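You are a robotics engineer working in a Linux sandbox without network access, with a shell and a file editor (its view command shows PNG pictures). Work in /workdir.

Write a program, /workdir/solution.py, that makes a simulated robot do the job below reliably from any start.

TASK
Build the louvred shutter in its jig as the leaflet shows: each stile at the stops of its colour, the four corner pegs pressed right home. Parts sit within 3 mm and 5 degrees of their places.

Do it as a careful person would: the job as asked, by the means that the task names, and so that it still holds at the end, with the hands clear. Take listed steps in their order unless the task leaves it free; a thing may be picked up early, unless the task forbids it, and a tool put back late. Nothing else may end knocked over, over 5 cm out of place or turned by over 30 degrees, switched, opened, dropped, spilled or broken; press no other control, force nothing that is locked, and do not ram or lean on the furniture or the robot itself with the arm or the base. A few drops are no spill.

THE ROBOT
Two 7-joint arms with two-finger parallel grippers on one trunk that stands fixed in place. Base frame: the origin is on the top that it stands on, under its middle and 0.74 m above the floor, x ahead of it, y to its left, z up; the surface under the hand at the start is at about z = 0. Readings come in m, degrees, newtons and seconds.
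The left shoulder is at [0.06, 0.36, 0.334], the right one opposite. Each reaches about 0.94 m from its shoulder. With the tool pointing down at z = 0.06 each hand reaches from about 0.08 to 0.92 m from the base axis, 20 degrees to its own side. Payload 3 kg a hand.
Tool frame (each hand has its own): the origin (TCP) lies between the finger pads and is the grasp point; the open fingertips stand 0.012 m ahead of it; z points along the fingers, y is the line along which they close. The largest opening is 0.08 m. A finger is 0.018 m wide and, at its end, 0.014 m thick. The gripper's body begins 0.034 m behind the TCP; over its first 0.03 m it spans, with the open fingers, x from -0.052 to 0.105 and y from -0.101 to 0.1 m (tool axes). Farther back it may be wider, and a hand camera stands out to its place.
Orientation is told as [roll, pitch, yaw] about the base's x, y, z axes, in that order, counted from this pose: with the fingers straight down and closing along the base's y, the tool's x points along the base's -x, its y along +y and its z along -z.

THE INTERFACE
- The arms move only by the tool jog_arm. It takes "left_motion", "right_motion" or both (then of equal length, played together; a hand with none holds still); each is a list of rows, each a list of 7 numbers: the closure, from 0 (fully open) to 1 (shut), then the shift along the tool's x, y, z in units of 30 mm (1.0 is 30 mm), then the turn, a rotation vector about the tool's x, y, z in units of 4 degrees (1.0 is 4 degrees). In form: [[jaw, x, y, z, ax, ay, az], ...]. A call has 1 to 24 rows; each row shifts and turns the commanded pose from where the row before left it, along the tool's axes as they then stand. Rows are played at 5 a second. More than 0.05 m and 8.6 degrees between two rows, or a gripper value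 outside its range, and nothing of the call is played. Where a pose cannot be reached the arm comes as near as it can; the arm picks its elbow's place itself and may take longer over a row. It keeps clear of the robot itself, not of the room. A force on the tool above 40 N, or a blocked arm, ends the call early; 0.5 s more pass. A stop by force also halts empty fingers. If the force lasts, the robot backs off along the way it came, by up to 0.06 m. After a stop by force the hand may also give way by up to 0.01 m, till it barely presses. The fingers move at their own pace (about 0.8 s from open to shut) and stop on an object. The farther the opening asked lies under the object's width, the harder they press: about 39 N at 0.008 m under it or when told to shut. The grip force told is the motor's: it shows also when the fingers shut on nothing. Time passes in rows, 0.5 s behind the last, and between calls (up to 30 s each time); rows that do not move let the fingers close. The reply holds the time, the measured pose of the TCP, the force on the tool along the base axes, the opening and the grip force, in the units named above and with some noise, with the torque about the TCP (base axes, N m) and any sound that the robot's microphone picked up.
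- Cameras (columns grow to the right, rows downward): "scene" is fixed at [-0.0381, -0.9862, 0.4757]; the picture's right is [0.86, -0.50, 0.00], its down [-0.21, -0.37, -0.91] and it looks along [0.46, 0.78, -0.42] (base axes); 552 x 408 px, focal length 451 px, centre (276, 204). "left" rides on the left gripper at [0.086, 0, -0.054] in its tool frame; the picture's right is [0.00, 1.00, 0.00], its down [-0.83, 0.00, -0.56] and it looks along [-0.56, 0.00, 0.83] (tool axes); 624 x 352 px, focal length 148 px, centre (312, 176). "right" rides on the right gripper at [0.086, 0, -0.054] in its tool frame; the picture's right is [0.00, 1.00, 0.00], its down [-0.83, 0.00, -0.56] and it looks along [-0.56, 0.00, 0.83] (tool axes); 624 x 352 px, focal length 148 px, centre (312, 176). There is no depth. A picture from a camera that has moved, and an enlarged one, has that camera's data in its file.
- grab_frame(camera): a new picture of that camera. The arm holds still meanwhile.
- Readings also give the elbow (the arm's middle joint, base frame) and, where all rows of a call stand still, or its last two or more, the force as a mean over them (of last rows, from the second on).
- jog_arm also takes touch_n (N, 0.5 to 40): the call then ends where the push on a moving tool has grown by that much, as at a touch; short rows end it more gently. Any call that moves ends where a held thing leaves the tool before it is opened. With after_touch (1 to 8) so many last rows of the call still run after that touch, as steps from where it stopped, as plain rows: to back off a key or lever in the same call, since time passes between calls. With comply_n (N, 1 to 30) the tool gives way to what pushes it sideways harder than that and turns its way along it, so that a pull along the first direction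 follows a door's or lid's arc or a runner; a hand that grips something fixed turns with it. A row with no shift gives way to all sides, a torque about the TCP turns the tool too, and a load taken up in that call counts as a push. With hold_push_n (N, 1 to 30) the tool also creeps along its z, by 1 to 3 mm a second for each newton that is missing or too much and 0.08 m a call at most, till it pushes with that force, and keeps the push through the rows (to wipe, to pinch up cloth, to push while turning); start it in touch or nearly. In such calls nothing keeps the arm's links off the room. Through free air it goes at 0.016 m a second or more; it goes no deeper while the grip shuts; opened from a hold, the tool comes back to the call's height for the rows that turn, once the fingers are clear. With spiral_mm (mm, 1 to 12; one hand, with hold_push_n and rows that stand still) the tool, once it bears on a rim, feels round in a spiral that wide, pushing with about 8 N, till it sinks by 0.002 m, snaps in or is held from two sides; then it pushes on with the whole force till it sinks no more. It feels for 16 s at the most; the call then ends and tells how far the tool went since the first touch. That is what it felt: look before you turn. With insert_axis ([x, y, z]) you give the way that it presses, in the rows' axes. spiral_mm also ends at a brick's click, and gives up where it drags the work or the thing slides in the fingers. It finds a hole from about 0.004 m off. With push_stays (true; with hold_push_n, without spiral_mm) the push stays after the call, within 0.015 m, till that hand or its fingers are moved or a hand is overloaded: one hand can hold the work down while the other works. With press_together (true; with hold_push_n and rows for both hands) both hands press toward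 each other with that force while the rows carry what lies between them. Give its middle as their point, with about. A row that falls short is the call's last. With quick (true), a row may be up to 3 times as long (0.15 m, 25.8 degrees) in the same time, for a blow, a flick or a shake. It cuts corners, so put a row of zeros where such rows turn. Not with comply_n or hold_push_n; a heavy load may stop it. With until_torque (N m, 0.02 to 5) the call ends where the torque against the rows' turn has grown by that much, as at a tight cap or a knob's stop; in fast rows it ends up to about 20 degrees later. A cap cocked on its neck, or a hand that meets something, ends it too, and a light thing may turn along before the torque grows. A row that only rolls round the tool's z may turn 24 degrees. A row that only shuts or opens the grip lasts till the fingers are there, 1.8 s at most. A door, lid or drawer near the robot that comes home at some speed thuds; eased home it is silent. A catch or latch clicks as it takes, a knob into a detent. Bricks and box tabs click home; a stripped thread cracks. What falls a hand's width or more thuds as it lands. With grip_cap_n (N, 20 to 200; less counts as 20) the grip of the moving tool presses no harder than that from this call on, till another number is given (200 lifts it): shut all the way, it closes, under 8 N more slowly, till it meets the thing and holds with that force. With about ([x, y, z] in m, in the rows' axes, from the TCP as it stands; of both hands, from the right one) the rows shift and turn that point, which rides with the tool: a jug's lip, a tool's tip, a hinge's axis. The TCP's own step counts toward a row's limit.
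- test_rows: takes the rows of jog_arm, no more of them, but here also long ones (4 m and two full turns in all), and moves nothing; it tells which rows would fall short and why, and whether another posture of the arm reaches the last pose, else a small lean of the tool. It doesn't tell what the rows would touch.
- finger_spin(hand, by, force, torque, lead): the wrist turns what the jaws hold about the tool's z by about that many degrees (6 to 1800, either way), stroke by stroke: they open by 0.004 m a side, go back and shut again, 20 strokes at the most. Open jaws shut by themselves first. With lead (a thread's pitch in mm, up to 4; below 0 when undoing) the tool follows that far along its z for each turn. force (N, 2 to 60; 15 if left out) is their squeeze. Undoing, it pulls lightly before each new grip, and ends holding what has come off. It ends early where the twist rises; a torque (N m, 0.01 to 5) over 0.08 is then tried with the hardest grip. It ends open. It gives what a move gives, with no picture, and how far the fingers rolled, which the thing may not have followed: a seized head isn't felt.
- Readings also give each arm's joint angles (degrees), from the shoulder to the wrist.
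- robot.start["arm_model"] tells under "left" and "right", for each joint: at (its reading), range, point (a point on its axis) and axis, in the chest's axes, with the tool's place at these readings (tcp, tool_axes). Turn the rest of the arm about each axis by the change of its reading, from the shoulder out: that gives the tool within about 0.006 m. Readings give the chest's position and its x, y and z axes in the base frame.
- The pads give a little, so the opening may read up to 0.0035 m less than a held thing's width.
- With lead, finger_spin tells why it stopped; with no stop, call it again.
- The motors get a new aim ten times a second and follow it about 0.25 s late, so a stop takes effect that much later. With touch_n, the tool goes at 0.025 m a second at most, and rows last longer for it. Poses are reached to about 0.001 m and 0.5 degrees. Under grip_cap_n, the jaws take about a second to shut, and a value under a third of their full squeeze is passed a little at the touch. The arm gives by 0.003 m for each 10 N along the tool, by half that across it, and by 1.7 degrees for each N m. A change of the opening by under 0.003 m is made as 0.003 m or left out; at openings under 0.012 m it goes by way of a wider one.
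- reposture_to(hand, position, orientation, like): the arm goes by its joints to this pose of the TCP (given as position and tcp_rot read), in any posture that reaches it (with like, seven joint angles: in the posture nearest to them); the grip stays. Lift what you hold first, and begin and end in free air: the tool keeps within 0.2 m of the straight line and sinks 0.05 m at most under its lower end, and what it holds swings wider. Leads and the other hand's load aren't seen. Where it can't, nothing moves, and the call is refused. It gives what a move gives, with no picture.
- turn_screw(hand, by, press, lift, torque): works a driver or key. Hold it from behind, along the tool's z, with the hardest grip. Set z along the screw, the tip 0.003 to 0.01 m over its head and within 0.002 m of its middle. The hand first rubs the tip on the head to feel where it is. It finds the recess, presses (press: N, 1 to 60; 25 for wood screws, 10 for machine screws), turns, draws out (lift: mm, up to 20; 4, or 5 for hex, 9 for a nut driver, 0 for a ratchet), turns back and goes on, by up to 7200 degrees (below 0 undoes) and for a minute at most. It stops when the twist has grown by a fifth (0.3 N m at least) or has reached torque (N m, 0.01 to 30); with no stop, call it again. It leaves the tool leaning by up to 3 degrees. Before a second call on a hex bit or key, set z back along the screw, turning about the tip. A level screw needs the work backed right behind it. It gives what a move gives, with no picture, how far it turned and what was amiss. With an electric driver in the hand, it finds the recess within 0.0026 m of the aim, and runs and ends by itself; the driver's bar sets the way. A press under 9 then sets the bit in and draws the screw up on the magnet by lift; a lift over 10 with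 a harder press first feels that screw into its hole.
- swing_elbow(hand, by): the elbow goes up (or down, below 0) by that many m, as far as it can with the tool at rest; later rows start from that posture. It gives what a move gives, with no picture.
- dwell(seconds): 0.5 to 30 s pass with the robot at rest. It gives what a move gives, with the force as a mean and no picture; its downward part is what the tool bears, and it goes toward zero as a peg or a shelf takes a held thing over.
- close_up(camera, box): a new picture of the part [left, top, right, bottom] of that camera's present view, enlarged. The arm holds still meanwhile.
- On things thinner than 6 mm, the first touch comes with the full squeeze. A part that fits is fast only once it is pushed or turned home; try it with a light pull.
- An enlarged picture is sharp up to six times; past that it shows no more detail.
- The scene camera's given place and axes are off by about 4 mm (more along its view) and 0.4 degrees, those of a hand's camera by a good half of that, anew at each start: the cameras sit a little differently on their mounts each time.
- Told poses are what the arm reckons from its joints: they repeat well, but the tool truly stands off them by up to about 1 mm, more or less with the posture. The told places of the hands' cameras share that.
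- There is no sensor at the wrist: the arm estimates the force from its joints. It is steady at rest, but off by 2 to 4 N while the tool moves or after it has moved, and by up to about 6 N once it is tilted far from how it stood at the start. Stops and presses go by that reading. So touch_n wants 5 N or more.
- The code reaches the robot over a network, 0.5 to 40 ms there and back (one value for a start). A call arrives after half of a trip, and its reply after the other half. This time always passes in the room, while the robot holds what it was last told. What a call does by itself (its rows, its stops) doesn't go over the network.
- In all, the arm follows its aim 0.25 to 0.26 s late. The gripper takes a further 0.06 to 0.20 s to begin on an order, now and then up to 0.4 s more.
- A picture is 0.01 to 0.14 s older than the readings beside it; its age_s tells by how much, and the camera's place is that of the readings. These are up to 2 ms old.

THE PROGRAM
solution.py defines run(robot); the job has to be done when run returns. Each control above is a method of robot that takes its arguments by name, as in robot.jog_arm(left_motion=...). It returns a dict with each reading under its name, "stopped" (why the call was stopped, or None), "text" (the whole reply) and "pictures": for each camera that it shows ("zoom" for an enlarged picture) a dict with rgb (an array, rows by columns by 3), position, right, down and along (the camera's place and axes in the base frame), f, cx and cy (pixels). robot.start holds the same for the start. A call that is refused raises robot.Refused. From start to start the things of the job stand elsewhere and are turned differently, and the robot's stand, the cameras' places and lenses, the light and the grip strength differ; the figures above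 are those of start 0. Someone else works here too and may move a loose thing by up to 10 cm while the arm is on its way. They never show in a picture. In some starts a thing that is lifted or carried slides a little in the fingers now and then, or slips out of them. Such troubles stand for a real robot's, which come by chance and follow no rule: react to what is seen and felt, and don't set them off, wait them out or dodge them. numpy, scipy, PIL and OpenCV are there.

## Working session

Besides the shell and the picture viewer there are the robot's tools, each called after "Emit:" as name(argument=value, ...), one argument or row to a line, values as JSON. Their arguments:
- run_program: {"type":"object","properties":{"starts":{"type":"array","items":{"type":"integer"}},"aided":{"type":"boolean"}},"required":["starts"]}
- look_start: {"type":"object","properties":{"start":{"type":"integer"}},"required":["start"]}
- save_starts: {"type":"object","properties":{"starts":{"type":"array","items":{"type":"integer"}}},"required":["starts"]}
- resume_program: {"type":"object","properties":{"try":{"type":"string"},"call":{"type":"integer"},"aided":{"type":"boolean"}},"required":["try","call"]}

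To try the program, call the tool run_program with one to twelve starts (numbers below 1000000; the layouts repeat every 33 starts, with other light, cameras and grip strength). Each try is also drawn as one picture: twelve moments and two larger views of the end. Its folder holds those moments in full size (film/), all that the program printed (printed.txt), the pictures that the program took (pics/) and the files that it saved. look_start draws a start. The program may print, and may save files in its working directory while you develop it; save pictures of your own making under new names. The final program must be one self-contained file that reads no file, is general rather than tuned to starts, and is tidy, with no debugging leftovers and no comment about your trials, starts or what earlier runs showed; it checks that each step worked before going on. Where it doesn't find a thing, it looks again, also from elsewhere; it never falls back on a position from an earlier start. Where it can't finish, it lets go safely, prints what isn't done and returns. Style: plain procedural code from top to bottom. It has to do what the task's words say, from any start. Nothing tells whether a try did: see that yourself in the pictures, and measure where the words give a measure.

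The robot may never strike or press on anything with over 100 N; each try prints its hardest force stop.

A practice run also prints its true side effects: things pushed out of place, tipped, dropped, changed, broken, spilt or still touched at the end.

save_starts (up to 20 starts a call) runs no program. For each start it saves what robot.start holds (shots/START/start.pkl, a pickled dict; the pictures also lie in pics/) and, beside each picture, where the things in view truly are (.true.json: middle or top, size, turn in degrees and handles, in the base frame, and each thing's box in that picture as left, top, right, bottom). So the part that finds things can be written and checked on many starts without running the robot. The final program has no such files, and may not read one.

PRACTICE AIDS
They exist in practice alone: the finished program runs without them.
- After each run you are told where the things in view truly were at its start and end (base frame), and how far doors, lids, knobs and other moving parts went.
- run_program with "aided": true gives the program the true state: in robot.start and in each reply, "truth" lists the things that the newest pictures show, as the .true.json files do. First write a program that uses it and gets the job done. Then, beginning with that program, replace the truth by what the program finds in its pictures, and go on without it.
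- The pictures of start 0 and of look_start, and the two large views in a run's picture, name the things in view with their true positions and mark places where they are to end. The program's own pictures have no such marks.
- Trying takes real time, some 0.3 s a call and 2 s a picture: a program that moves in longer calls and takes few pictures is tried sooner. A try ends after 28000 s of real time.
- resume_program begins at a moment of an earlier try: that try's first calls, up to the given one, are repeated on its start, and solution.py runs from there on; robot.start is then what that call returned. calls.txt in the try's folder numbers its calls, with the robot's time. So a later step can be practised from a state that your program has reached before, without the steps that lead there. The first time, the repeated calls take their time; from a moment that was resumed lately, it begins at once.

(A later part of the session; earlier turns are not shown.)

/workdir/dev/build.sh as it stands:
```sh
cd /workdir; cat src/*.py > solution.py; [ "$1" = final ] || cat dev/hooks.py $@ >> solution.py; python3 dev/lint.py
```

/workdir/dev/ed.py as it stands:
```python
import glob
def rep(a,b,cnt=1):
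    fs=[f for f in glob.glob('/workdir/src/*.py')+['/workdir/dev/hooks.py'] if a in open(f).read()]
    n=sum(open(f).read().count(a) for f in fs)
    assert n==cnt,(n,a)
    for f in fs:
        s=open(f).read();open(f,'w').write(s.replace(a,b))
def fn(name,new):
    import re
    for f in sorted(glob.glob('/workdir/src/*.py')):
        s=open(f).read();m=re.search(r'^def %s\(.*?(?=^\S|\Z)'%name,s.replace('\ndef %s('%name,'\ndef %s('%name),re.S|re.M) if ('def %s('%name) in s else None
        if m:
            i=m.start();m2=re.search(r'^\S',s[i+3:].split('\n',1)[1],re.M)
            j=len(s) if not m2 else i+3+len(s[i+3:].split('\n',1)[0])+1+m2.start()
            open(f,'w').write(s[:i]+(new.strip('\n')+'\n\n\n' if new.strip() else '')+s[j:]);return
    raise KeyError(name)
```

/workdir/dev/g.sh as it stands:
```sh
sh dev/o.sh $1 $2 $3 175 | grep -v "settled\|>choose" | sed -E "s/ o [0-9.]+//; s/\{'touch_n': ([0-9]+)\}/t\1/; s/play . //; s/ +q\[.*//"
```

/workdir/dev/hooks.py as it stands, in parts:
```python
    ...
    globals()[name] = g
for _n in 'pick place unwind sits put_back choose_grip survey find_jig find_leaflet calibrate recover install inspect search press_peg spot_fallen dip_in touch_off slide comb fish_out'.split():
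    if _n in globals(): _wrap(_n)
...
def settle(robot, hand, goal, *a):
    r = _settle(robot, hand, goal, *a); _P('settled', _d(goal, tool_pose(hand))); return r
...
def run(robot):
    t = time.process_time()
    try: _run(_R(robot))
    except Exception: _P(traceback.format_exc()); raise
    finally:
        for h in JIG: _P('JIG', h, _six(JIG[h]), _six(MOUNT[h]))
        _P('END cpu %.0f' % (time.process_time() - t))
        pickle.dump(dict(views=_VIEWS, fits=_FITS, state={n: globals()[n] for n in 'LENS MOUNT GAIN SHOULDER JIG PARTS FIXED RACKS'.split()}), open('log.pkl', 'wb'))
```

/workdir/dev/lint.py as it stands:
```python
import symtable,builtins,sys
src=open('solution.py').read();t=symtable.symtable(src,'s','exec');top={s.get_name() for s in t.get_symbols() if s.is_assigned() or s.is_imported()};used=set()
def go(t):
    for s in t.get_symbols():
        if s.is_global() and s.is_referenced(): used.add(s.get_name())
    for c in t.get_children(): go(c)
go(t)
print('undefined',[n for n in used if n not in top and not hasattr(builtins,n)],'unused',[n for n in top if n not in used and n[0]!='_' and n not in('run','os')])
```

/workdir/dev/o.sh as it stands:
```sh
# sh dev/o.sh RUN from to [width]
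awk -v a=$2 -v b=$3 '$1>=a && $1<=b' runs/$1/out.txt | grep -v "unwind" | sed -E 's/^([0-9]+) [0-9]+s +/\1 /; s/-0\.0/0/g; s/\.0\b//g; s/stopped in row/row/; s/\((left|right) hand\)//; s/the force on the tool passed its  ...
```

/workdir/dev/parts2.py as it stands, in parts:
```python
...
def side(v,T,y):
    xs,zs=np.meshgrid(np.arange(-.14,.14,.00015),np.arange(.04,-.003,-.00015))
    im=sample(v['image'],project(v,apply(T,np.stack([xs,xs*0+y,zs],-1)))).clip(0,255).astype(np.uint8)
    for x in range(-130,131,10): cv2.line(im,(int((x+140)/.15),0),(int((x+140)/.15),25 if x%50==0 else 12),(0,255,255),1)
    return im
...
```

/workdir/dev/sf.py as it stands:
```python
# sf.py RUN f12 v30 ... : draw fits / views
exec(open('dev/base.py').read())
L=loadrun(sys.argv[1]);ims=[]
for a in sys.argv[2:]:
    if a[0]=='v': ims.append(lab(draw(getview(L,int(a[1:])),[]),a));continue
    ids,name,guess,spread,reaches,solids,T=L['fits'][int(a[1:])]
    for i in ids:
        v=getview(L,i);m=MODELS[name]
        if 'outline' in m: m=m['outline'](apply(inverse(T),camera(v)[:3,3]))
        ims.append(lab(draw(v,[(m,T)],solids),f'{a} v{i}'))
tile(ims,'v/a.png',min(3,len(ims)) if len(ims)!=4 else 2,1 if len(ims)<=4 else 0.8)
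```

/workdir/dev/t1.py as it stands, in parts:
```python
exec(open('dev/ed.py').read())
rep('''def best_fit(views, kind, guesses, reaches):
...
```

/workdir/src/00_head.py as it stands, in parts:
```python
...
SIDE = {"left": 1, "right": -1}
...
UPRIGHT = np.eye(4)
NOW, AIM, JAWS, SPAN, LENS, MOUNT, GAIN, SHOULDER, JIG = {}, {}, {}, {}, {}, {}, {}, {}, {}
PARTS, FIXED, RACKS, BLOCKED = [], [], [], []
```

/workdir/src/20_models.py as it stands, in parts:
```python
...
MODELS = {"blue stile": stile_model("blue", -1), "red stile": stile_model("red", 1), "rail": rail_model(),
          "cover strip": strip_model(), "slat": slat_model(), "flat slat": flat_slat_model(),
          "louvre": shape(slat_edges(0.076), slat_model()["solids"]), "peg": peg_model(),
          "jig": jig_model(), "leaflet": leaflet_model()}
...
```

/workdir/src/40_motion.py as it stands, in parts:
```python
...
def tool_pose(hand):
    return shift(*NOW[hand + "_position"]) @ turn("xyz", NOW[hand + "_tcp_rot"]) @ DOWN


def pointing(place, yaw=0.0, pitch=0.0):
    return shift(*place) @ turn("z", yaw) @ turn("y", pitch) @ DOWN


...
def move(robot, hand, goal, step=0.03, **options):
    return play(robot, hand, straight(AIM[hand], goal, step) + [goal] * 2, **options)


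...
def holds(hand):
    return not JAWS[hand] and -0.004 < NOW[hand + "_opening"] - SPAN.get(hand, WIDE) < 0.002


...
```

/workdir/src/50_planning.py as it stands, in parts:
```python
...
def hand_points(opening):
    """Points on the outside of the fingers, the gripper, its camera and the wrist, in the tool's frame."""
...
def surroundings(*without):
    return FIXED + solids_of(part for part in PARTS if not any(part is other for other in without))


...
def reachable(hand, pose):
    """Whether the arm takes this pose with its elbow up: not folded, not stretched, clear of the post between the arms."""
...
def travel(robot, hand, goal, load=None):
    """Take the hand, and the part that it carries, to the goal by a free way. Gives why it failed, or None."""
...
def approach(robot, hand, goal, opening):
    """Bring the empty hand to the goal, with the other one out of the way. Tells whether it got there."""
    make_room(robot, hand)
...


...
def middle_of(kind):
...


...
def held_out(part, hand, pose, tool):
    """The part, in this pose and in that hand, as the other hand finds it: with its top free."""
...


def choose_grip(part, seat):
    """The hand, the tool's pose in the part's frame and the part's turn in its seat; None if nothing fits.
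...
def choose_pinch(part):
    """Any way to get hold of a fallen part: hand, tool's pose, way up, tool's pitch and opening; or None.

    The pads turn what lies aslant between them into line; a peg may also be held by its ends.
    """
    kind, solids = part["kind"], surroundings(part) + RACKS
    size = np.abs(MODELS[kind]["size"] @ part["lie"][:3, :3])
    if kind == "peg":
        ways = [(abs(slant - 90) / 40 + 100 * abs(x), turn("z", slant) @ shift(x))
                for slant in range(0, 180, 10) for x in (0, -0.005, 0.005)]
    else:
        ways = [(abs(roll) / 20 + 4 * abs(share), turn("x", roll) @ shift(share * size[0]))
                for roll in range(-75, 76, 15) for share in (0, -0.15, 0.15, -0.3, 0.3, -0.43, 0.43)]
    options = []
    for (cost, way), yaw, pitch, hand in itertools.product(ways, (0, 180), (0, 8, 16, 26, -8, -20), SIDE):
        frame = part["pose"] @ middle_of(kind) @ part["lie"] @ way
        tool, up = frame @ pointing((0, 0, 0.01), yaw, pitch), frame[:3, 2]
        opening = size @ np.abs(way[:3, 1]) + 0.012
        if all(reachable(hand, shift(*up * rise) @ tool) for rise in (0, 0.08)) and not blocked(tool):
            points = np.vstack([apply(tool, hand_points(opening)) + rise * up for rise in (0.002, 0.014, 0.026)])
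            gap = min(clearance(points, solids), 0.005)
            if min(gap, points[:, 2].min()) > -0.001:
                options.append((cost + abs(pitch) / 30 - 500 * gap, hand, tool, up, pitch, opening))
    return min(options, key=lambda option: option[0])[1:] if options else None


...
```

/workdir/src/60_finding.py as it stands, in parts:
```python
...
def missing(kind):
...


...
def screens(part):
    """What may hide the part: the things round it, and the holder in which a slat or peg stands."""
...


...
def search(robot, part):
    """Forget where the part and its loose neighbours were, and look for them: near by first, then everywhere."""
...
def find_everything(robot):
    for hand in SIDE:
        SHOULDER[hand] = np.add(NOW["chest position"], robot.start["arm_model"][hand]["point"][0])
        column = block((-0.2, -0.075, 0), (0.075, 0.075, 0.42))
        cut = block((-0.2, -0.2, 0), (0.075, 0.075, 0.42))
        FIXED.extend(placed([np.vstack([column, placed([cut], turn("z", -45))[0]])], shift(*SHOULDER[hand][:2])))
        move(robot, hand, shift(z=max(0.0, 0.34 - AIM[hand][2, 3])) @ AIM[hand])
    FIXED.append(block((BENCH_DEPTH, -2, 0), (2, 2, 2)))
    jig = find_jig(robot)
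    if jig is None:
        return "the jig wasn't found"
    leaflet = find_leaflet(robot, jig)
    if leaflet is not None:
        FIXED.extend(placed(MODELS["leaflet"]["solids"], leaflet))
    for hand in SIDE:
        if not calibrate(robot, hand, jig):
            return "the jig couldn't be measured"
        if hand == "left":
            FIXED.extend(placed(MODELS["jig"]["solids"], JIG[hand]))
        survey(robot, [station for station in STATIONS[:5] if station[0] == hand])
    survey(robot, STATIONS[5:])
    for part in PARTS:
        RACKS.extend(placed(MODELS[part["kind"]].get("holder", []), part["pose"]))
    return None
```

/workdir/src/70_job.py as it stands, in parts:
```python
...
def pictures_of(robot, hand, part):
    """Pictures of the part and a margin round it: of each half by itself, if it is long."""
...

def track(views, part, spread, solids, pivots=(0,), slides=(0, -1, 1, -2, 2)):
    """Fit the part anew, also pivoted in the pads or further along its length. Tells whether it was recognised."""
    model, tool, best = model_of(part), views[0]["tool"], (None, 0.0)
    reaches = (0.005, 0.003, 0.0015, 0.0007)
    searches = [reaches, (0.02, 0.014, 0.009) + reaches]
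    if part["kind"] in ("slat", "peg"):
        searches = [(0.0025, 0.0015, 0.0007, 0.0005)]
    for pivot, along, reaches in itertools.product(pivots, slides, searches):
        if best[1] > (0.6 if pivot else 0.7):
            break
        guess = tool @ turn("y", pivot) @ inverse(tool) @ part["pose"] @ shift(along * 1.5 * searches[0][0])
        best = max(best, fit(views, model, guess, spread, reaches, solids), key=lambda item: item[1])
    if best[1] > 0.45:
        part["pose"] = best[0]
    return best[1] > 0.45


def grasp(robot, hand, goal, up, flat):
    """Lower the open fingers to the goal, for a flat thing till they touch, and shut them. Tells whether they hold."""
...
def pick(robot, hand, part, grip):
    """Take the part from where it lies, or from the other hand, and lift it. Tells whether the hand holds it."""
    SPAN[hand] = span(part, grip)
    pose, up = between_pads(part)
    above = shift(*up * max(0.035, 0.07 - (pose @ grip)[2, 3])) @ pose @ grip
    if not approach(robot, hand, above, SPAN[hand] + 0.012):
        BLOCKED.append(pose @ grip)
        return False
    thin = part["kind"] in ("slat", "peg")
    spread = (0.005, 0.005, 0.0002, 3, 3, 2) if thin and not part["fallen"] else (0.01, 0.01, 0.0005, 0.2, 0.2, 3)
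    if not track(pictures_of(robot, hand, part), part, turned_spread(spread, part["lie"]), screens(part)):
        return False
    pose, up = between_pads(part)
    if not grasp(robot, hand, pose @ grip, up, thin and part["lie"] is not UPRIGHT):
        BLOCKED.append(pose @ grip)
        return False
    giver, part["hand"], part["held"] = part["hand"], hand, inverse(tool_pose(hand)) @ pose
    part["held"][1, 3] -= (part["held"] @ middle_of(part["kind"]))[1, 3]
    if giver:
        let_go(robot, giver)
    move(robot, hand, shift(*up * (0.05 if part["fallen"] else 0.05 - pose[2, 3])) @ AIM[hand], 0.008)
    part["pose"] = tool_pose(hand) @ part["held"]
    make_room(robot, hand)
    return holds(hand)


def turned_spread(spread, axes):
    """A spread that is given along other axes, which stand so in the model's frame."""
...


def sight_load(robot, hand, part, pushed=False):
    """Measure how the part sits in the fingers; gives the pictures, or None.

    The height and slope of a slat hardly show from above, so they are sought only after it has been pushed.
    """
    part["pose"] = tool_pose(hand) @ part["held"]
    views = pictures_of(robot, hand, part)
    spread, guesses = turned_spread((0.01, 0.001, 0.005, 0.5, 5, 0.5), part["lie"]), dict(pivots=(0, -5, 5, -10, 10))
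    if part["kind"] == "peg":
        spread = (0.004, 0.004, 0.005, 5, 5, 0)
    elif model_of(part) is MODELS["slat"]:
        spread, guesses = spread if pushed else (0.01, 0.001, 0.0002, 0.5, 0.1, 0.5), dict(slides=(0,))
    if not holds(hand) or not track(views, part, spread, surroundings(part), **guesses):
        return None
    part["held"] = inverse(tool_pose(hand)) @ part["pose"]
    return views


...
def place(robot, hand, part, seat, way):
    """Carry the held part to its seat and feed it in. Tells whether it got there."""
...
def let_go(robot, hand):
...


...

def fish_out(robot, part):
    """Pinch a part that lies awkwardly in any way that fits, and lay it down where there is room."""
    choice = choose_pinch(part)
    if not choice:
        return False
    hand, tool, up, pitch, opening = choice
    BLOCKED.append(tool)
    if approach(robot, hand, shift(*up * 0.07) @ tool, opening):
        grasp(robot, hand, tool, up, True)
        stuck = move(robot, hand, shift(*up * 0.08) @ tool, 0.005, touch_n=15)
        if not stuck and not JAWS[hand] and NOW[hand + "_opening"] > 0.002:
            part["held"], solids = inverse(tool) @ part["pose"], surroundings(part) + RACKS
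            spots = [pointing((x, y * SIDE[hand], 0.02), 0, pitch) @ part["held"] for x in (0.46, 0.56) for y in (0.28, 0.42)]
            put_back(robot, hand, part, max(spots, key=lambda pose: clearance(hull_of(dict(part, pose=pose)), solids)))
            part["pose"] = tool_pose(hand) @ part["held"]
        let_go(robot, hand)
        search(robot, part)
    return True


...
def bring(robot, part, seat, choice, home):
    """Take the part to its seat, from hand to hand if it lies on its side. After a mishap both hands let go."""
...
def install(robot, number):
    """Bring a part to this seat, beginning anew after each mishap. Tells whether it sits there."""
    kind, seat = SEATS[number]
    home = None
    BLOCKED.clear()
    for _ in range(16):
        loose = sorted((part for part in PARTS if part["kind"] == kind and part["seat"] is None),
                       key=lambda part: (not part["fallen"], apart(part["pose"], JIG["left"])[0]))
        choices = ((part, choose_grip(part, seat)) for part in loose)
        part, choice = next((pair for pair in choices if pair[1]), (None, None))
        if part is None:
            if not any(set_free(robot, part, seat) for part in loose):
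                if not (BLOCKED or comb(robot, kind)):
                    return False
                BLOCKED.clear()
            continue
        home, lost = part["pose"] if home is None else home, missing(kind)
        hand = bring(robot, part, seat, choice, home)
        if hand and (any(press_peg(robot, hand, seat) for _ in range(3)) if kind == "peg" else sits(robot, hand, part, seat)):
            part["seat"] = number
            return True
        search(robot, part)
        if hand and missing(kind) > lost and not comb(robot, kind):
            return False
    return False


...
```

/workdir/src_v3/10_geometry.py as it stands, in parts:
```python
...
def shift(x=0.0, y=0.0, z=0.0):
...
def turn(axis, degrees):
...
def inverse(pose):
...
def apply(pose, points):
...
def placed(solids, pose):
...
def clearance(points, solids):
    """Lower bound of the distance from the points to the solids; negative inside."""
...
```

```bash
cd /workdir && sh dev/g.sh 027_start9 15 304 | grep -v "^[0-9]* [0-9]* \[.*\] err.*F \[[^]]*\] *\(t[0-9]*\)\? *$" | grep -v "spot_fallen\|<search\|survey" | cut -c1-150 | head -90
```

```text
15 fit#1 BEST of 12 [11, 13, 15, 3] <slat[360.6 -163.2 31.8 43.1 21.1 -161],0.6610>
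15 >install  9
15 <choose_grip None
15 >fish_out  slat[360.6 -163.2 31.8 43.1 21.1 -161]
23 >put_back  left slat[360.6 -163.2 31.8 43.1 21.1 -161] [634.8 430.6 -0.6 45 0 0]
24 58 [560 420 100 0 0 0] err (-170.5 -565.2 120.5 28.9 7.6 -158.5) F [2.5, 0.8, -0.8]  row 4 : the held thing left the tool
24 TRAVELFAIL row 4 : the held thing left the tool; the commanded pose is now the measured one [560 420 100 0 0 0]
24 <put_back None
26 >search  slat[333.6 -174.5 174.1 43 21 -161.3]
36 fit#2 BEST of 9 [32, 34, 36] <slat[281.7 -192.4 4.1 86.7 0.1 178.8],0.9587>
42 fit#3 BEST of 12 [38, 40, 42, 32] <slat[282.3 -192.2 5.4 89.1 0.2 178.9],0.6774>
42 <fish_out True
42 <choose_grip None
42 >fish_out  slat[282.3 -192.2 5.4 89.1 0.2 178.9]
42 <fish_out False
42 >slide  slat[282.3 -192.2 5.4 89.1 0.2 178.9] [0 -49.3 20.1 35 0 0]
49 26 [282.6 -177.2 14.6 0 0 -91.1] err (-0.5 -0.1 3.6 -0.1 -0.1 -0.1) F [3.5, 0.1, 1] t6 row 24 : TOUCH 
51 >search  slat[223.4 -191.7 3.2 89.1 0.2 179.1]
61 fit#4 BEST of 10 [56, 59, 61] <slat[262.5 -191.4 5.2 87.3 0.2 179],0.9451>
67 fit#5 BEST of 12 [63, 65, 67, 56] <slat[263.2 -161.8 6.3 91.7 -0.1 -1],0.5288>
67 <slide True
67 <choose_grip None
67 >fish_out  slat[263.2 -161.8 6.3 91.7 -0.1 -1]
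67 <fish_out False
67 >slide  slat[263.2 -161.8 6.3 91.7 -0.1 -1] [0 -49.3 20.1 35 0 0]
74 26 [262.9 -176.8 14.9 0 0 -91] err (-0.2 -1.1 3.6 -0.3 0.2 -0.3) F [3.8, 0.3, 0.7] t6 row 24 : TOUCH 
75 8 [226.9 -176.2 15 0 0 -91] err (32.8 -0.3 3.5 0 -0.2 0.3) F [4, 2.1, 0.8] t25 row 5 : LIMIT at 50 N 
76 >search  slat[259.9 -161.5 3.9 91.7 -0.3 -0.7]
86 fit#6 BEST of 10 [81, 84, 86] <slat[261.5 -161.7 5.8 -91.8 -0.1 179.1],1.0000>
92 fit#7 BEST of 12 [88, 90, 92, 81] <slat[260.7 -161.8 6 -91.2 -0.1 179.1],0.7019>
92 <slide True
92 <choose_grip <left,[76 -10 15 90 0 -180],[376.4 10.6 190 -45 -20 180]>
92 >pick  left slat[260.7 -161.8 6 -91.2 -0.1 179.1] [76 -10 15 90 0 -180]
99 fit#8 flat slat [98, 99] [263.3 -162.3 6.6 -91.2 -0.1 178.5] d (2.6 -0.5 0.6 -0.1 0 -0.6) sup 1.00
104 20 [186.9 -175.3 13.4 0 -0.1 178.5] err (0.2 -0.5 9.5 0.3 0 0.4) F [2.3, 1.5, 0] t6 row 13 : TOUCH 
104 <pick False
105 >search  slat[263.3 -162.3 6.6 -91.2 -0.1 178.5]
115 fit#9 BEST of 10 [110, 113, 115] <slat[260.6 -191.5 4.6 85.1 0.3 179.1],1.0000>
121 fit#10 BEST of 12 [117, 119, 121, 110] <slat[260.6 -191.9 5 79.5 0 179.1],0.5810>
121 <choose_grip <left,[76 10.4 15 90 0 6],[376.4 10.6 190 43.3 24.2 -4.6]>
121 >pick  left slat[260.6 -191.9 5 79.5 0 179.1] [76 10.4 15 90 0 6]
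126 36 [184.6 -187.3 69.1 10.5 5.9 0.2] err (-1.7 1.3 225.4 -0.2 -0.1 -0.3) F [1.6, -0.1, 0.4]  the arm fell short
126 TRAVELFAIL the arm fell short [184.6 -187.3 69.1 10.5 5.9 0.2]
126 <pick False
127 >search  slat[260.6 -191.9 5 79.5 0 179.1]
139 fit#11 BEST of 10 [134, 137, 139] <slat[260.5 -191.7 4.9 88 0.2 179.1],1.0000>
145 fit#12 BEST of 12 [141, 143, 145, 134] <slat[260.6 -191.8 5.5 88.8 0 179.1],0.5000>
145 <choose_grip <left,[76 10 15 90 0 0],[376.4 10.6 190 45 20 0]>
145 >pick  left slat[260.6 -191.8 5.5 88.8 0 179.1] [76 10 15 90 0 0]
152 fit#13 flat slat [151, 152] [261.5 -192.2 6.2 88.8 0 178.5] d (0.9 -0.4 0.7 0 0 -0.6) sup 0.38
152 fit#14 flat slat [151, 152] [261.5 -192.2 6.2 88.8 0 178.5] d (-2.8 -0.4 0.7 0 0 -0.6) sup 0.41
152 fit#15 flat slat [151, 152] [257.8 -192.1 6.2 88.8 0 178.5] d (0.9 -0.4 0.7 0 0 -0.6) sup 0.67
152 fit#16 flat slat [151, 152] [268.3 -192.4 6.2 88.8 0 178.5] d (0.2 -0.5 0.7 0 0 -0.6) sup 0.03
152 fit#17 flat slat [151, 152] [254.3 -192 6.2 88.8 0 178.5] d (1.2 -0.4 0.7 0 0 -0.6) sup 0.67
159 <pick True
159 TRAVELFAIL no free way [453.8 7.1 180.7 45 -20 180]
159 >put_back  left slat[257.7 -191.6 56.2 90 0 178.5] [260.6 -191.8 5.5 88.8 0 179.1]
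165 32 [184.6 -176.2 12 1.4 -0.2 -0.6] err (-0.4 -1.4 2.4 0.1 -0.4 0.4) F [1.4, -0.6, 0.8] t8 row 8 : TOUCH 
165 <put_back None
167 >search  slat[260.3 -192.7 7.3 88.7 0.4 179.5]
177 fit#18 BEST of 10 [172, 175, 177] <slat[263.3 -192.3 4.7 87.3 0 180],0.9958>
183 fit#19 BEST of 12 [179, 181, 183, 172] <slat[262.9 -192.5 5 89.5 0 180],0.7212>
183 <choose_grip None
183 >fish_out  slat[262.9 -192.5 5 89.5 0 180]
183 <fish_out False
183 >slide  slat[262.9 -192.5 5 89.5 0 180] [0 -49.3 20.1 35 0 0]
192 26 [262.9 -177.5 14.1 0 0 -90] err (-0.4 -0.8 4.4 -0.1 0.1 -0.1) F [3.5, 0.3, 1.1] t6 row 23 : TOUCH 
194 >search  slat[229.3 -193.3 3.3 89.7 0.4 -179.5]
205 fit#20 BEST of 10 [200, 203, 205] <slat[233.9 -191.6 5.2 88 0.2 179.8],1.0000>
211 fit#21 BEST of 12 [207, 209, 211, 200] <slat[233.5 -192 5.2 89.2 -0.1 179.9],0.6250>
211 <slide True
211 <choose_grip <left,[60 10.4 15 -90 0 -174],[376.4 10.6 190 43.3 24.2 -4.6]>
211 >pick  left slat[233.5 -192 5.2 89.2 -0.1 179.9] [60 10.4 15 -90 0 -174]
218 fit#22 flat slat [217, 218] [233.2 -192.3 5.6 89.2 0 179.3] d (-0.3 -0.2 0.4 0 0 -0.5) sup 1.00
225 <pick True
229 fit#23 flat slat [228, 229] [380.1 13 190.1 42.9 24.6 -5.5] d (0.9 -0.2 -1.1 -0.2 0 -0.2) sup 0.42
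229 fit#24 flat slat [228, 229] [374.9 13.5 192.5 43 24.6 -5.5] d (-0.9 0 -0.2 -0.1 -0.1 -0.2) sup 0.81
229 >pick  right slat[374.9 13.5 192.5 43 24.6 -5.5] [0 0 33.2 0 18 180]
233 fit#25 slat [232, 233] [375.5 12.2 190.9 43.1 24.4 -5.3] d (0.6 -1.4 -1.7 0.1 -0.2 0.2) sup 0.00
233 fit#26 slat [232, 233] [371.7 12.5 192.6 43.1 24.5 -5.3] d (0.2 -1.4 -1.5 0.1 -0.1 0.1) sup 0.00
233 fit#27 slat [232, 233] [378.9 11.9 189.4 43.1 24.4 -5.3] d (0.6 -1.3 -1.6 0.1 -0.2 0.2) sup 0.45
233 fit#28 slat [232, 233] [369.1 12.7 193.7 43.1 24.5 -5.4] d (1 -1.5 -1.9 0 -0.1 0.1) sup 0.00
233 fit#29 slat [232, 233] [378.9 11.9 189.4 43.1 24.4 -5.3] d (-2.8 -1 0 0.1 -0.2 0.2) sup 0.44
233 <pick False
234 >put_back  left slat[374.9 13.5 192.5 43 24.6 -5.5] [233.5 -192 5.2 89.2 -0.1 179.9]
234 TRAVELFAIL no free way [169.2 -176.8 93.7 -0.8 -6.6 -179.9]
236 61 [438.1 2.9 12 -45 20 0] err (2.1 0.7 75.3 2 -0.2 0.4) F [1.2, 1.6, 2.7] t8 row 12 : TOUCH 
236 <put_back None
238 >search  slat[375.3 13.1 98.8 45.2 24.4 -3.9]
250 fit#30 BEST of 8 [245, 248, 250] <slat[378 -19.9 49.3 86 0.7 171.7],0.9412>
```

```bash
cd /workdir && python3 dev/sf.py 027_start9 f25 f24; sh dev/o.sh 027_start9 16 24 | grep -v settled | cut -c1-170
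```

```text
16 play r 20 [420 -520 320 0 15 0] err (0 0.3 1 -0.2 0 0) F [0, -0.4, 0] o 80   q[ -9 -18 -11 137  -9  75 -16]
18 play l 27 [393.3 -143.9 143.5 -1.9 21.1 -161] err (0.2 -0.4 -0.3 0.1 0.1 -0.2) F [1.7, 0.7, -0.5] o 36.1   q[ 33  28  29 114 -48  50 -67]
19 play l 14 [409.4 -136.7 97.8 -1.9 21.1 -161] err (0.2 -0.2 -0.2 0.1 0.1 -0.2) F [2.3, 0, 0.4] o 36.1 {'touch_n': 12}  
21 play l 20 [417.3 -133.2 75.4 -1.9 21.1 -161] err (-0.3 0.1 0.6 0.1 0.1 -0.2) F [2.8, 0.3, 0.1] o 36.1 {'touch_n': 6}  
22 play l 4 [417.3 -133.2 75.4 -1.9 21.1 -161] err (0.1 -6.5 4.2 -1.1 -0.3 -0.3) F [8.8, -15.3, 1.6] o 5.5   
23 play l 21 [390 -145.4 152.8 -1.9 21.1 -161] err (-0.2 -0.2 0.4 0.1 0.1 -0.2) F [3.8, 1, -1.4] o 6 {'touch_n': 15}  
23 >put_back  left slat[360.6 -163.2 31.8 43.1 21.1 -161] [634.8 430.6 -0.6 45 0 0]
24 play l 58 [560 420 100 0 0 0] err (-170.5 -565.2 120.5 28.9 7.6 -158.5) F [2.5, 0.8, -0.8] o 0  row 4 : the held thing left the tool q[ 31  20  33 114 -40  55 -74]
24 TRAVELFAIL row 4 : the held thing left the tool; the commanded pose is now the measured one [560 420 100 0 0 0]
24 <put_back None
```

View /workdir/v/a.png

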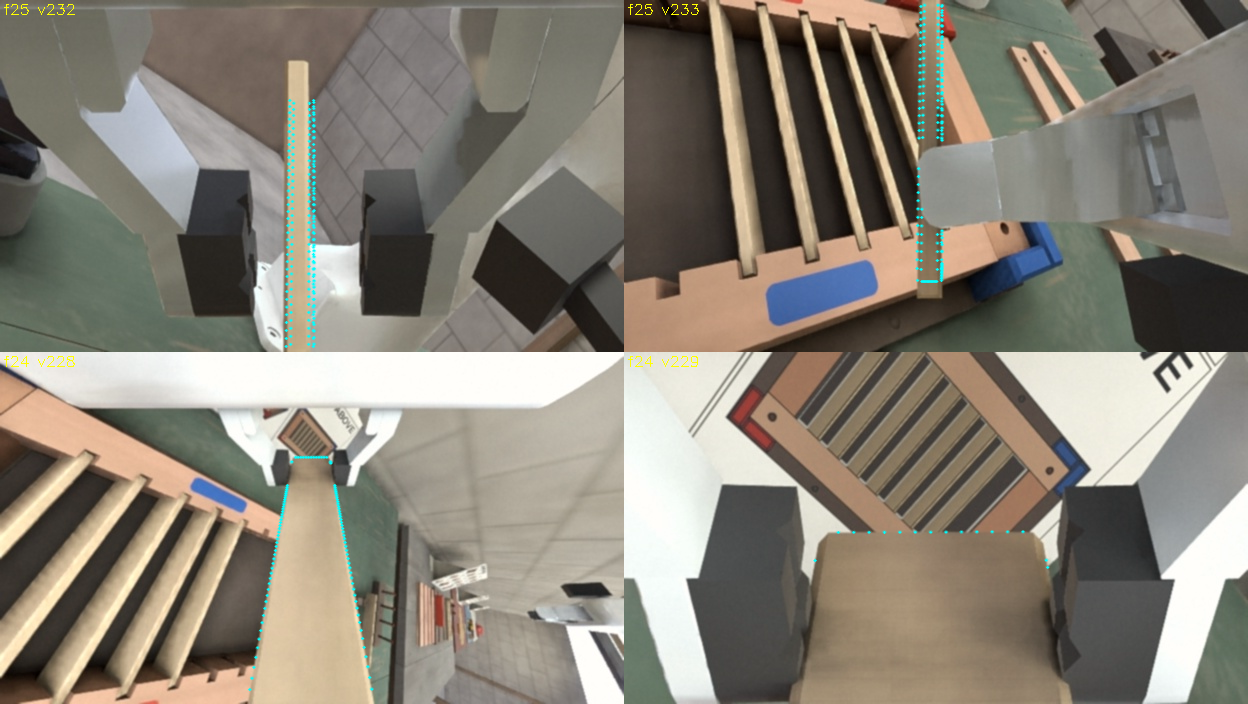

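```bash
cd /workdir && python3 - <<'E'
exec(open('dev/ed.py').read())
fn('put_back','''def put_down(robot, hand, part, homes=()):
    """Set the held part down in one of these poses if it is free, else where there is most room."""
    def merit(pose, bonus):
        room = clearance(apply(pose, points), surroundings(part))
        return reachable(hand, pose @ grip) and reachable(hand, shift(z=0.08) @ pose @ grip), room + bonus * (room > 0.002)

    model, grip = MODELS[part["kind"]], inverse(part["held"])
    points = np.vstack([model["hull"], apply(grip, hand_points(NOW[hand + "_opening"] + 0.007))])
    ahead, _, down = part["held"][:3, np.argmax(model["size"])]
    level = pointing((0, 0, 0), 0, np.sign(ahead) * np.degrees(np.arcsin(np.clip(down, -0.5, 0.5)))) @ part["held"]
    level[:3, 3] -= (level @ middle_of(part["kind"]))[:3, 3]
    spots = [(shift(x, y * SIDE[hand], 0.02) @ level, 0) for x in (0.48, 0.58) for y in (0.28, 0.42)]
    spot, _ = max(spots + [(home, 1) for home in homes], key=lambda option: merit(*option))
    if not travel(robot, hand, shift(z=0.08) @ spot @ grip, part):
        settle(robot, hand, AIM[hand], 2)
    if NOW[hand + "_opening"] > 0.002:
        move(robot, hand, shift(z=0.012 - AIM[hand][2, 3]) @ AIM[hand], 0.003, touch_n=8)
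''')
fn('fish_out','''def fish_out(robot, part):
    """Pinch a part that lies awkwardly in any way that fits, and lay it down where there is room."""
    choice = choose_pinch(part)
    if not choice:
        return False
    hand, tool, up, opening = choice
    BLOCKED.append(tool)
    if approach(robot, hand, shift(*up * 0.07) @ tool, opening):
        grasp(robot, hand, tool, up, True)
        stuck = move(robot, hand, shift(*up * 0.08) @ tool, 0.005, touch_n=15)
        if not stuck and not JAWS[hand] and NOW[hand + "_opening"] > 0.002:
            part["held"] = inverse(tool) @ part["pose"]
            put_down(robot, hand, part)
            part["pose"] = tool_pose(hand) @ part["held"]
        let_go(robot, hand)
        search(robot, part)
    return True
''')
rep('''hand, tool's pose, way up, tool's pitch and opening; or None.''','''the hand, the tool's pose, the way up and the opening; or None.''')
rep('''hand, tool, up, pitch, opening))''','''hand, tool, up, opening))''')
fn('bring','''def bring(robot, part, seat, choice):
    """Take the part to its seat, from hand to hand if it lies on its side. After a mishap both hands let go."""
    hand, grip, way = choice
    held = pick(robot, hand, part, grip)
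    by_top = part["lie"] is UPRIGHT
    if held and not by_top:
        held = not travel(robot, hand, way @ grip, part) and sight_load(robot, hand, part)
        part.update(held_out(part, hand, tool_pose(hand) @ part["held"], tool_pose(hand)))
        choice = held and choose_grip(part, seat)
        hand, grip, way = choice or (hand, grip, way)
        held = by_top = choice and pick(robot, hand, part, grip)
    if held and place(robot, hand, part, seat, way):
        part.update(hand=None, fallen=True, pose=JIG[hand] @ seat)
        return hand
    if hand != part["hand"]:
        let_go(robot, hand)
    if part["hand"]:
        hand = part["hand"]
        if holds(hand):
            put_down(robot, hand, part, [pose for kind, pose in HOMES if kind == part["kind"] and by_top])
        part.update(hand=None, fallen=True, pose=tool_pose(hand) @ part["held"])
        let_go(robot, hand)
    return None
''')
rep('''    home = None
''','')
rep('''        home, lost = part["pose"] if home is None else home, missing(kind)
        hand = bring(robot, part, seat, choice, home)''','''        lost = missing(kind)
        hand = bring(robot, part, seat, choice)''')
rep('''        RACKS.extend(placed(MODELS[part["kind"]].get("holder", []), part["pose"]))
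''','''        RACKS.extend(placed(MODELS[part["kind"]].get("holder", []), part["pose"]))
        HOMES.extend((part["kind"], part["pose"] @ turn("z", angle)) for angle in (0, 180))
''')
rep('''PARTS, FIXED, RACKS, BLOCKED = [], [], [], []''','''PARTS, FIXED, RACKS, HOMES, BLOCKED = [], [], [], [], []''')
rep('''def track(views, part, spread, solids, pivots=(0,), slides=(0, -1, 1, -2, 2)):''','''def track(views, part, spread, solids, pivots=(0,), slides=(0, -1, 1, -2, 2), needed=0.45):''')
rep('''    if best[1] > 0.45:
        part["pose"] = best[0]
    return best[1] > 0.45''','''    if best[1] > needed:
        part["pose"] = best[0]
    return best[1] > needed''')
rep('''    if not track(pictures_of(robot, hand, part), part, turned_spread(spread, part["lie"]), screens(part)):
''','''    views = pictures_of(robot, hand, part)
    if not track(views, part, turned_spread(spread, part["lie"]), screens(part), needed=0.2 if part["hand"] else 0.45):
''')
rep("sits put_back choose","sits put_down choose")
rep("JIG PARTS FIXED RACKS'","JIG PARTS FIXED RACKS HOMES'")
E
grep -n "put_back" dev/*.py src/*.py; sh dev/build.sh dev/drop.py
```

```text
undefined [] unused []
```

Emit:
run_program(
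  starts=[27,28,30,32],
)

```text
start 27: the program ran to its end; ended at 7256 s after 2913 calls; force stops 0; side effects: none; picture: runs/028_start27/film.png
truly, at the start (base frame, m): front shutter stile middle [0.461, 0.348, 0.018], turned 4.0 degrees; cover strip middle [0.403, 0.416, 0.005], turned 0.0 degrees; shutter rail middle [0.425, -0.285, 0.023], turned -6.0 degrees; back shutter stile middle [0.358, 0.253, 0.018], turned -1.0 degrees; cover strip middle [0.409, 0.551, 0.005], turned -156.0 degrees; shutter rail middle [0.537, -0.298, 0.023], turned -5.0 degrees; louvre slat middle [0.29, -0.213, 0.023], turned -90.0 degrees; louvre slat middle [0.29, -0.247, 0.023], turned -90.0 degrees; louvre slat middle [0.29, -0.281, 0.023], turned -90.0 degrees; louvre slat middle [0.29, -0.315, 0.023], turned -90.0 degrees; louvre slat middle [0.29, -0.349, 0.023], turned -90.0 degrees; louvre slat middle [0.29, -0.383, 0.023], turned -90.0 degrees; louvre slat middle [0.29, -0.417, 0.023], turned -90.0 degrees; corner peg middle [0.267, -0.485, 0.034], turned -90.0 degrees; corner peg middle [0.309, -0.485, 0.034], turned -90.0 degrees; corner peg middle [0.351, -0.485, 0.034], turned -90.0 degrees
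truly, at the end (base frame, m): front shutter stile middle [0.238, 0.03, 0.03], turned -90.0 degrees; cover strip middle [0.432, 0.03, 0.052], turned -90.0 degrees; shutter rail middle [0.335, 0.18, 0.035], turned 90.0 degrees; back shutter stile middle [0.432, 0.03, 0.03], turned -90.0 degrees; cover strip middle [0.239, 0.03, 0.052], turned 90.0 degrees; shutter rail middle [0.335, -0.12, 0.035], turned 90.0 degrees; louvre slat middle [0.335, 0.004, 0.032], turned -90.0 degrees; louvre slat middle [0.323, -0.179, 0.003], turned -26.0 degrees; louvre slat middle [0.335, -0.028, 0.032], turned -90.0 degrees; louvre slat middle [0.334, -0.06, 0.032], turned -90.0 degrees; louvre slat middle [0.284, -0.349, 0.023], turned -90.0 degrees; louvre slat middle [0.283, -0.383, 0.023], turned -90.0 degrees; louvre slat middle [0.287, -0.414, 0.029], turned -87.0 degrees; corner peg middle [0.318, -0.24, 0.004], turned 6.0 degrees; corner peg middle [0.432, 0.18, 0.045], turned -1.0 degrees; corner peg middle [0.432, -0.12, 0.045], turned -86.0 degrees
The shutter is built.

start 28: the program ran to its end; ended at 3433 s after 1563 calls; force stops 1, the hardest at 48 N; side effects: none; picture: runs/028_start28/film.png
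truly, at the start (base frame, m): front shutter stile middle [0.399, 0.34, 0.018], turned -2.0 degrees; cover strip middle [0.319, 0.409, 0.005], turned -3.0 degrees; shutter rail middle [0.443, -0.315, 0.023], turned 174.0 degrees; back shutter stile middle [0.327, 0.268, 0.018], turned 4.0 degrees; cover strip middle [0.372, 0.553, 0.005], turned 29.0 degrees; shutter rail middle [0.66, -0.317, 0.023], turned -22.0 degrees; louvre slat middle [0.29, -0.213, 0.023], turned -90.0 degrees; louvre slat middle [0.29, -0.247, 0.023], turned -90.0 degrees; louvre slat middle [0.29, -0.281, 0.023], turned -90.0 degrees; louvre slat middle [0.29, -0.315, 0.023], turned -90.0 degrees; louvre slat middle [0.29, -0.349, 0.023], turned -90.0 degrees; louvre slat middle [0.29, -0.383, 0.023], turned -90.0 degrees; louvre slat middle [0.29, -0.417, 0.023], turned -90.0 degrees; corner peg middle [0.267, -0.485, 0.034], turned -90.0 degrees; corner peg middle [0.309, -0.485, 0.034], turned -90.0 degrees; corner peg middle [0.351, -0.485, 0.034], turned -90.0 degrees
truly, at the end (base frame, m): front shutter stile middle [0.238, 0.03, 0.03], turned -90.0 degrees; cover strip middle [0.432, 0.03, 0.052], turned -90.0 degrees; shutter rail middle [0.335, 0.18, 0.035], turned -90.0 degrees; back shutter stile middle [0.432, 0.03, 0.03], turned -90.0 degrees; cover strip middle [0.238, 0.03, 0.052], turned -90.0 degrees; shutter rail middle [0.335, -0.12, 0.035], turned -90.0 degrees; louvre slat middle [0.335, 0.132, 0.032], turned -90.0 degrees; louvre slat middle [0.335, 0.1, 0.032], turned -90.0 degrees; louvre slat middle [0.335, 0.068, 0.032], turned -90.0 degrees; louvre slat middle [0.335, 0.036, 0.032], turned 90.0 degrees; louvre slat middle [0.334, 0.004, 0.032], turned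 -90.0 degrees; louvre slat middle [0.334, -0.06, 0.032], turned -90.0 degrees; louvre slat middle [0.335, -0.028, 0.032], turned -90.0 degrees; corner peg middle [0.432, -0.12, 0.045], turned -130.0 degrees; corner peg middle [0.238, -0.12, 0.045], turned -67.0 degrees; corner peg middle [0.432, 0.18, 0.045], turned 18.0 degrees
The shutter is built.

start 30: the program ran to its end; ended at 3236 s after 1500 calls; force stops 2, the hardest at 40 N; side effects: none; picture: runs/028_start30/film.png
truly, at the start (base frame, m): front shutter stile middle [0.323, 0.347, 0.018], turned -1.0 degrees; cover strip middle [0.333, 0.413, 0.005], turned 3.0 degrees; shutter rail middle [0.44, -0.296, 0.023], turned 14.0 degrees; back shutter stile middle [0.363, 0.271, 0.018], turned 6.0 degrees; cover strip middle [0.319, 0.533, 0.005], turned 159.0 degrees; shutter rail middle [0.545, -0.344, 0.023], turned -169.0 degrees; louvre slat middle [0.29, -0.213, 0.023], turned -90.0 degrees; louvre slat middle [0.29, -0.247, 0.023], turned -90.0 degrees; louvre slat middle [0.29, -0.281, 0.023], turned -90.0 degrees; louvre slat middle [0.29, -0.315, 0.023], turned -90.0 degrees; louvre slat middle [0.29, -0.349, 0.023], turned -90.0 degrees; louvre slat middle [0.29, -0.383, 0.023], turned -90.0 degrees; louvre slat middle [0.29, -0.417, 0.023], turned -90.0 degrees; corner peg middle [0.267, -0.485, 0.034], turned -90.0 degrees; corner peg middle [0.309, -0.485, 0.034], turned -90.0 degrees; corner peg middle [0.351, -0.485, 0.034], turned -90.0 degrees
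truly, at the end (base frame, m): front shutter stile middle [0.238, 0.03, 0.03], turned -90.0 degrees; cover strip middle [0.432, 0.03, 0.052], turned -90.0 degrees; shutter rail middle [0.335, 0.18, 0.035], turned 90.0 degrees; back shutter stile middle [0.432, 0.03, 0.03], turned -90.0 degrees; cover strip middle [0.238, 0.03, 0.052], turned 90.0 degrees; shutter rail middle [0.335, -0.12, 0.035], turned 90.0 degrees; louvre slat middle [0.335, 0.132, 0.032], turned -90.0 degrees; louvre slat middle [0.336, -0.06, 0.032], turned -90.0 degrees; louvre slat middle [0.335, 0.1, 0.032], turned -90.0 degrees; louvre slat middle [0.336, 0.068, 0.032], turned -90.0 degrees; louvre slat middle [0.336, 0.036, 0.032], turned -90.0 degrees; louvre slat middle [0.335, 0.004, 0.032], turned -90.0 degrees; louvre slat middle [0.335, -0.028, 0.032], turned -90.0 degrees; corner peg middle [0.238, -0.12, 0.052], turned -179.0 degrees; corner peg middle [0.238, 0.18, 0.045], turned 89.0 degrees; corner peg middle [0.432, 0.18, 0.045], turned 14.0 degrees
The shutter is built.

start 32: the program ran to its end; ended at 2809 s after 1247 calls; force stops 0; side effects: none; picture: runs/028_start32/film.png
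truly, at the start (base frame, m): front shutter stile middle [0.387, 0.341, 0.018], turned -4.0 degrees; cover strip middle [0.357, 0.41, 0.005], turned 0.0 degrees; shutter rail middle [0.643, -0.318, 0.023], turned 25.0 degrees; back shutter stile middle [0.319, 0.25, 0.018], turned -1.0 degrees; cover strip middle [0.537, 0.525, 0.005], turned 159.0 degrees; shutter rail middle [0.476, -0.27, 0.023], turned 164.0 degrees; louvre slat middle [0.29, -0.213, 0.023], turned -90.0 degrees; louvre slat middle [0.29, -0.247, 0.023], turned -90.0 degrees; louvre slat middle [0.29, -0.281, 0.023], turned -90.0 degrees; louvre slat middle [0.29, -0.315, 0.023], turned -90.0 degrees; louvre slat middle [0.29, -0.349, 0.023], turned -90.0 degrees; louvre slat middle [0.29, -0.383, 0.023], turned -90.0 degrees; louvre slat middle [0.29, -0.417, 0.023], turned -90.0 degrees; corner peg middle [0.351, -0.485, 0.034], turned -90.0 degrees; corner peg middle [0.393, -0.485, 0.034], turned -90.0 degrees; shutter leaflet middle [0.654, 0.05, 0.133], turned -90.0 degrees
truly, at the end (base frame, m): front shutter stile middle [0.238, 0.03, 0.03], turned -90.0 degrees; cover strip middle [0.432, 0.03, 0.052], turned -90.0 degrees; shutter rail middle [0.335, -0.12, 0.035], turned -90.0 degrees; back shutter stile middle [0.432, 0.03, 0.03], turned -90.0 degrees; cover strip middle [0.238, 0.03, 0.052], turned 90.0 degrees; shutter rail middle [0.335, 0.18, 0.035], turned -90.0 degrees; louvre slat middle [0.335, -0.06, 0.032], turned -90.0 degrees; louvre slat middle [0.335, 0.132, 0.032], turned -90.0 degrees; louvre slat middle [0.335, 0.1, 0.032], turned -90.0 degrees; louvre slat middle [0.335, 0.068, 0.032], turned -90.0 degrees; louvre slat middle [0.334, 0.036, 0.032], turned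 -90.0 degrees; louvre slat middle [0.336, 0.004, 0.032], turned -90.0 degrees; louvre slat middle [0.335, -0.028, 0.032], turned -90.0 degrees; corner peg middle [0.238, -0.119, 0.045], turned 118.0 degrees; corner peg middle [0.432, 0.18, 0.045], turned 16.0 degrees; corner peg middle [0.432, -0.12, 0.045], turned 33.0 degrees
The shutter is built.
```

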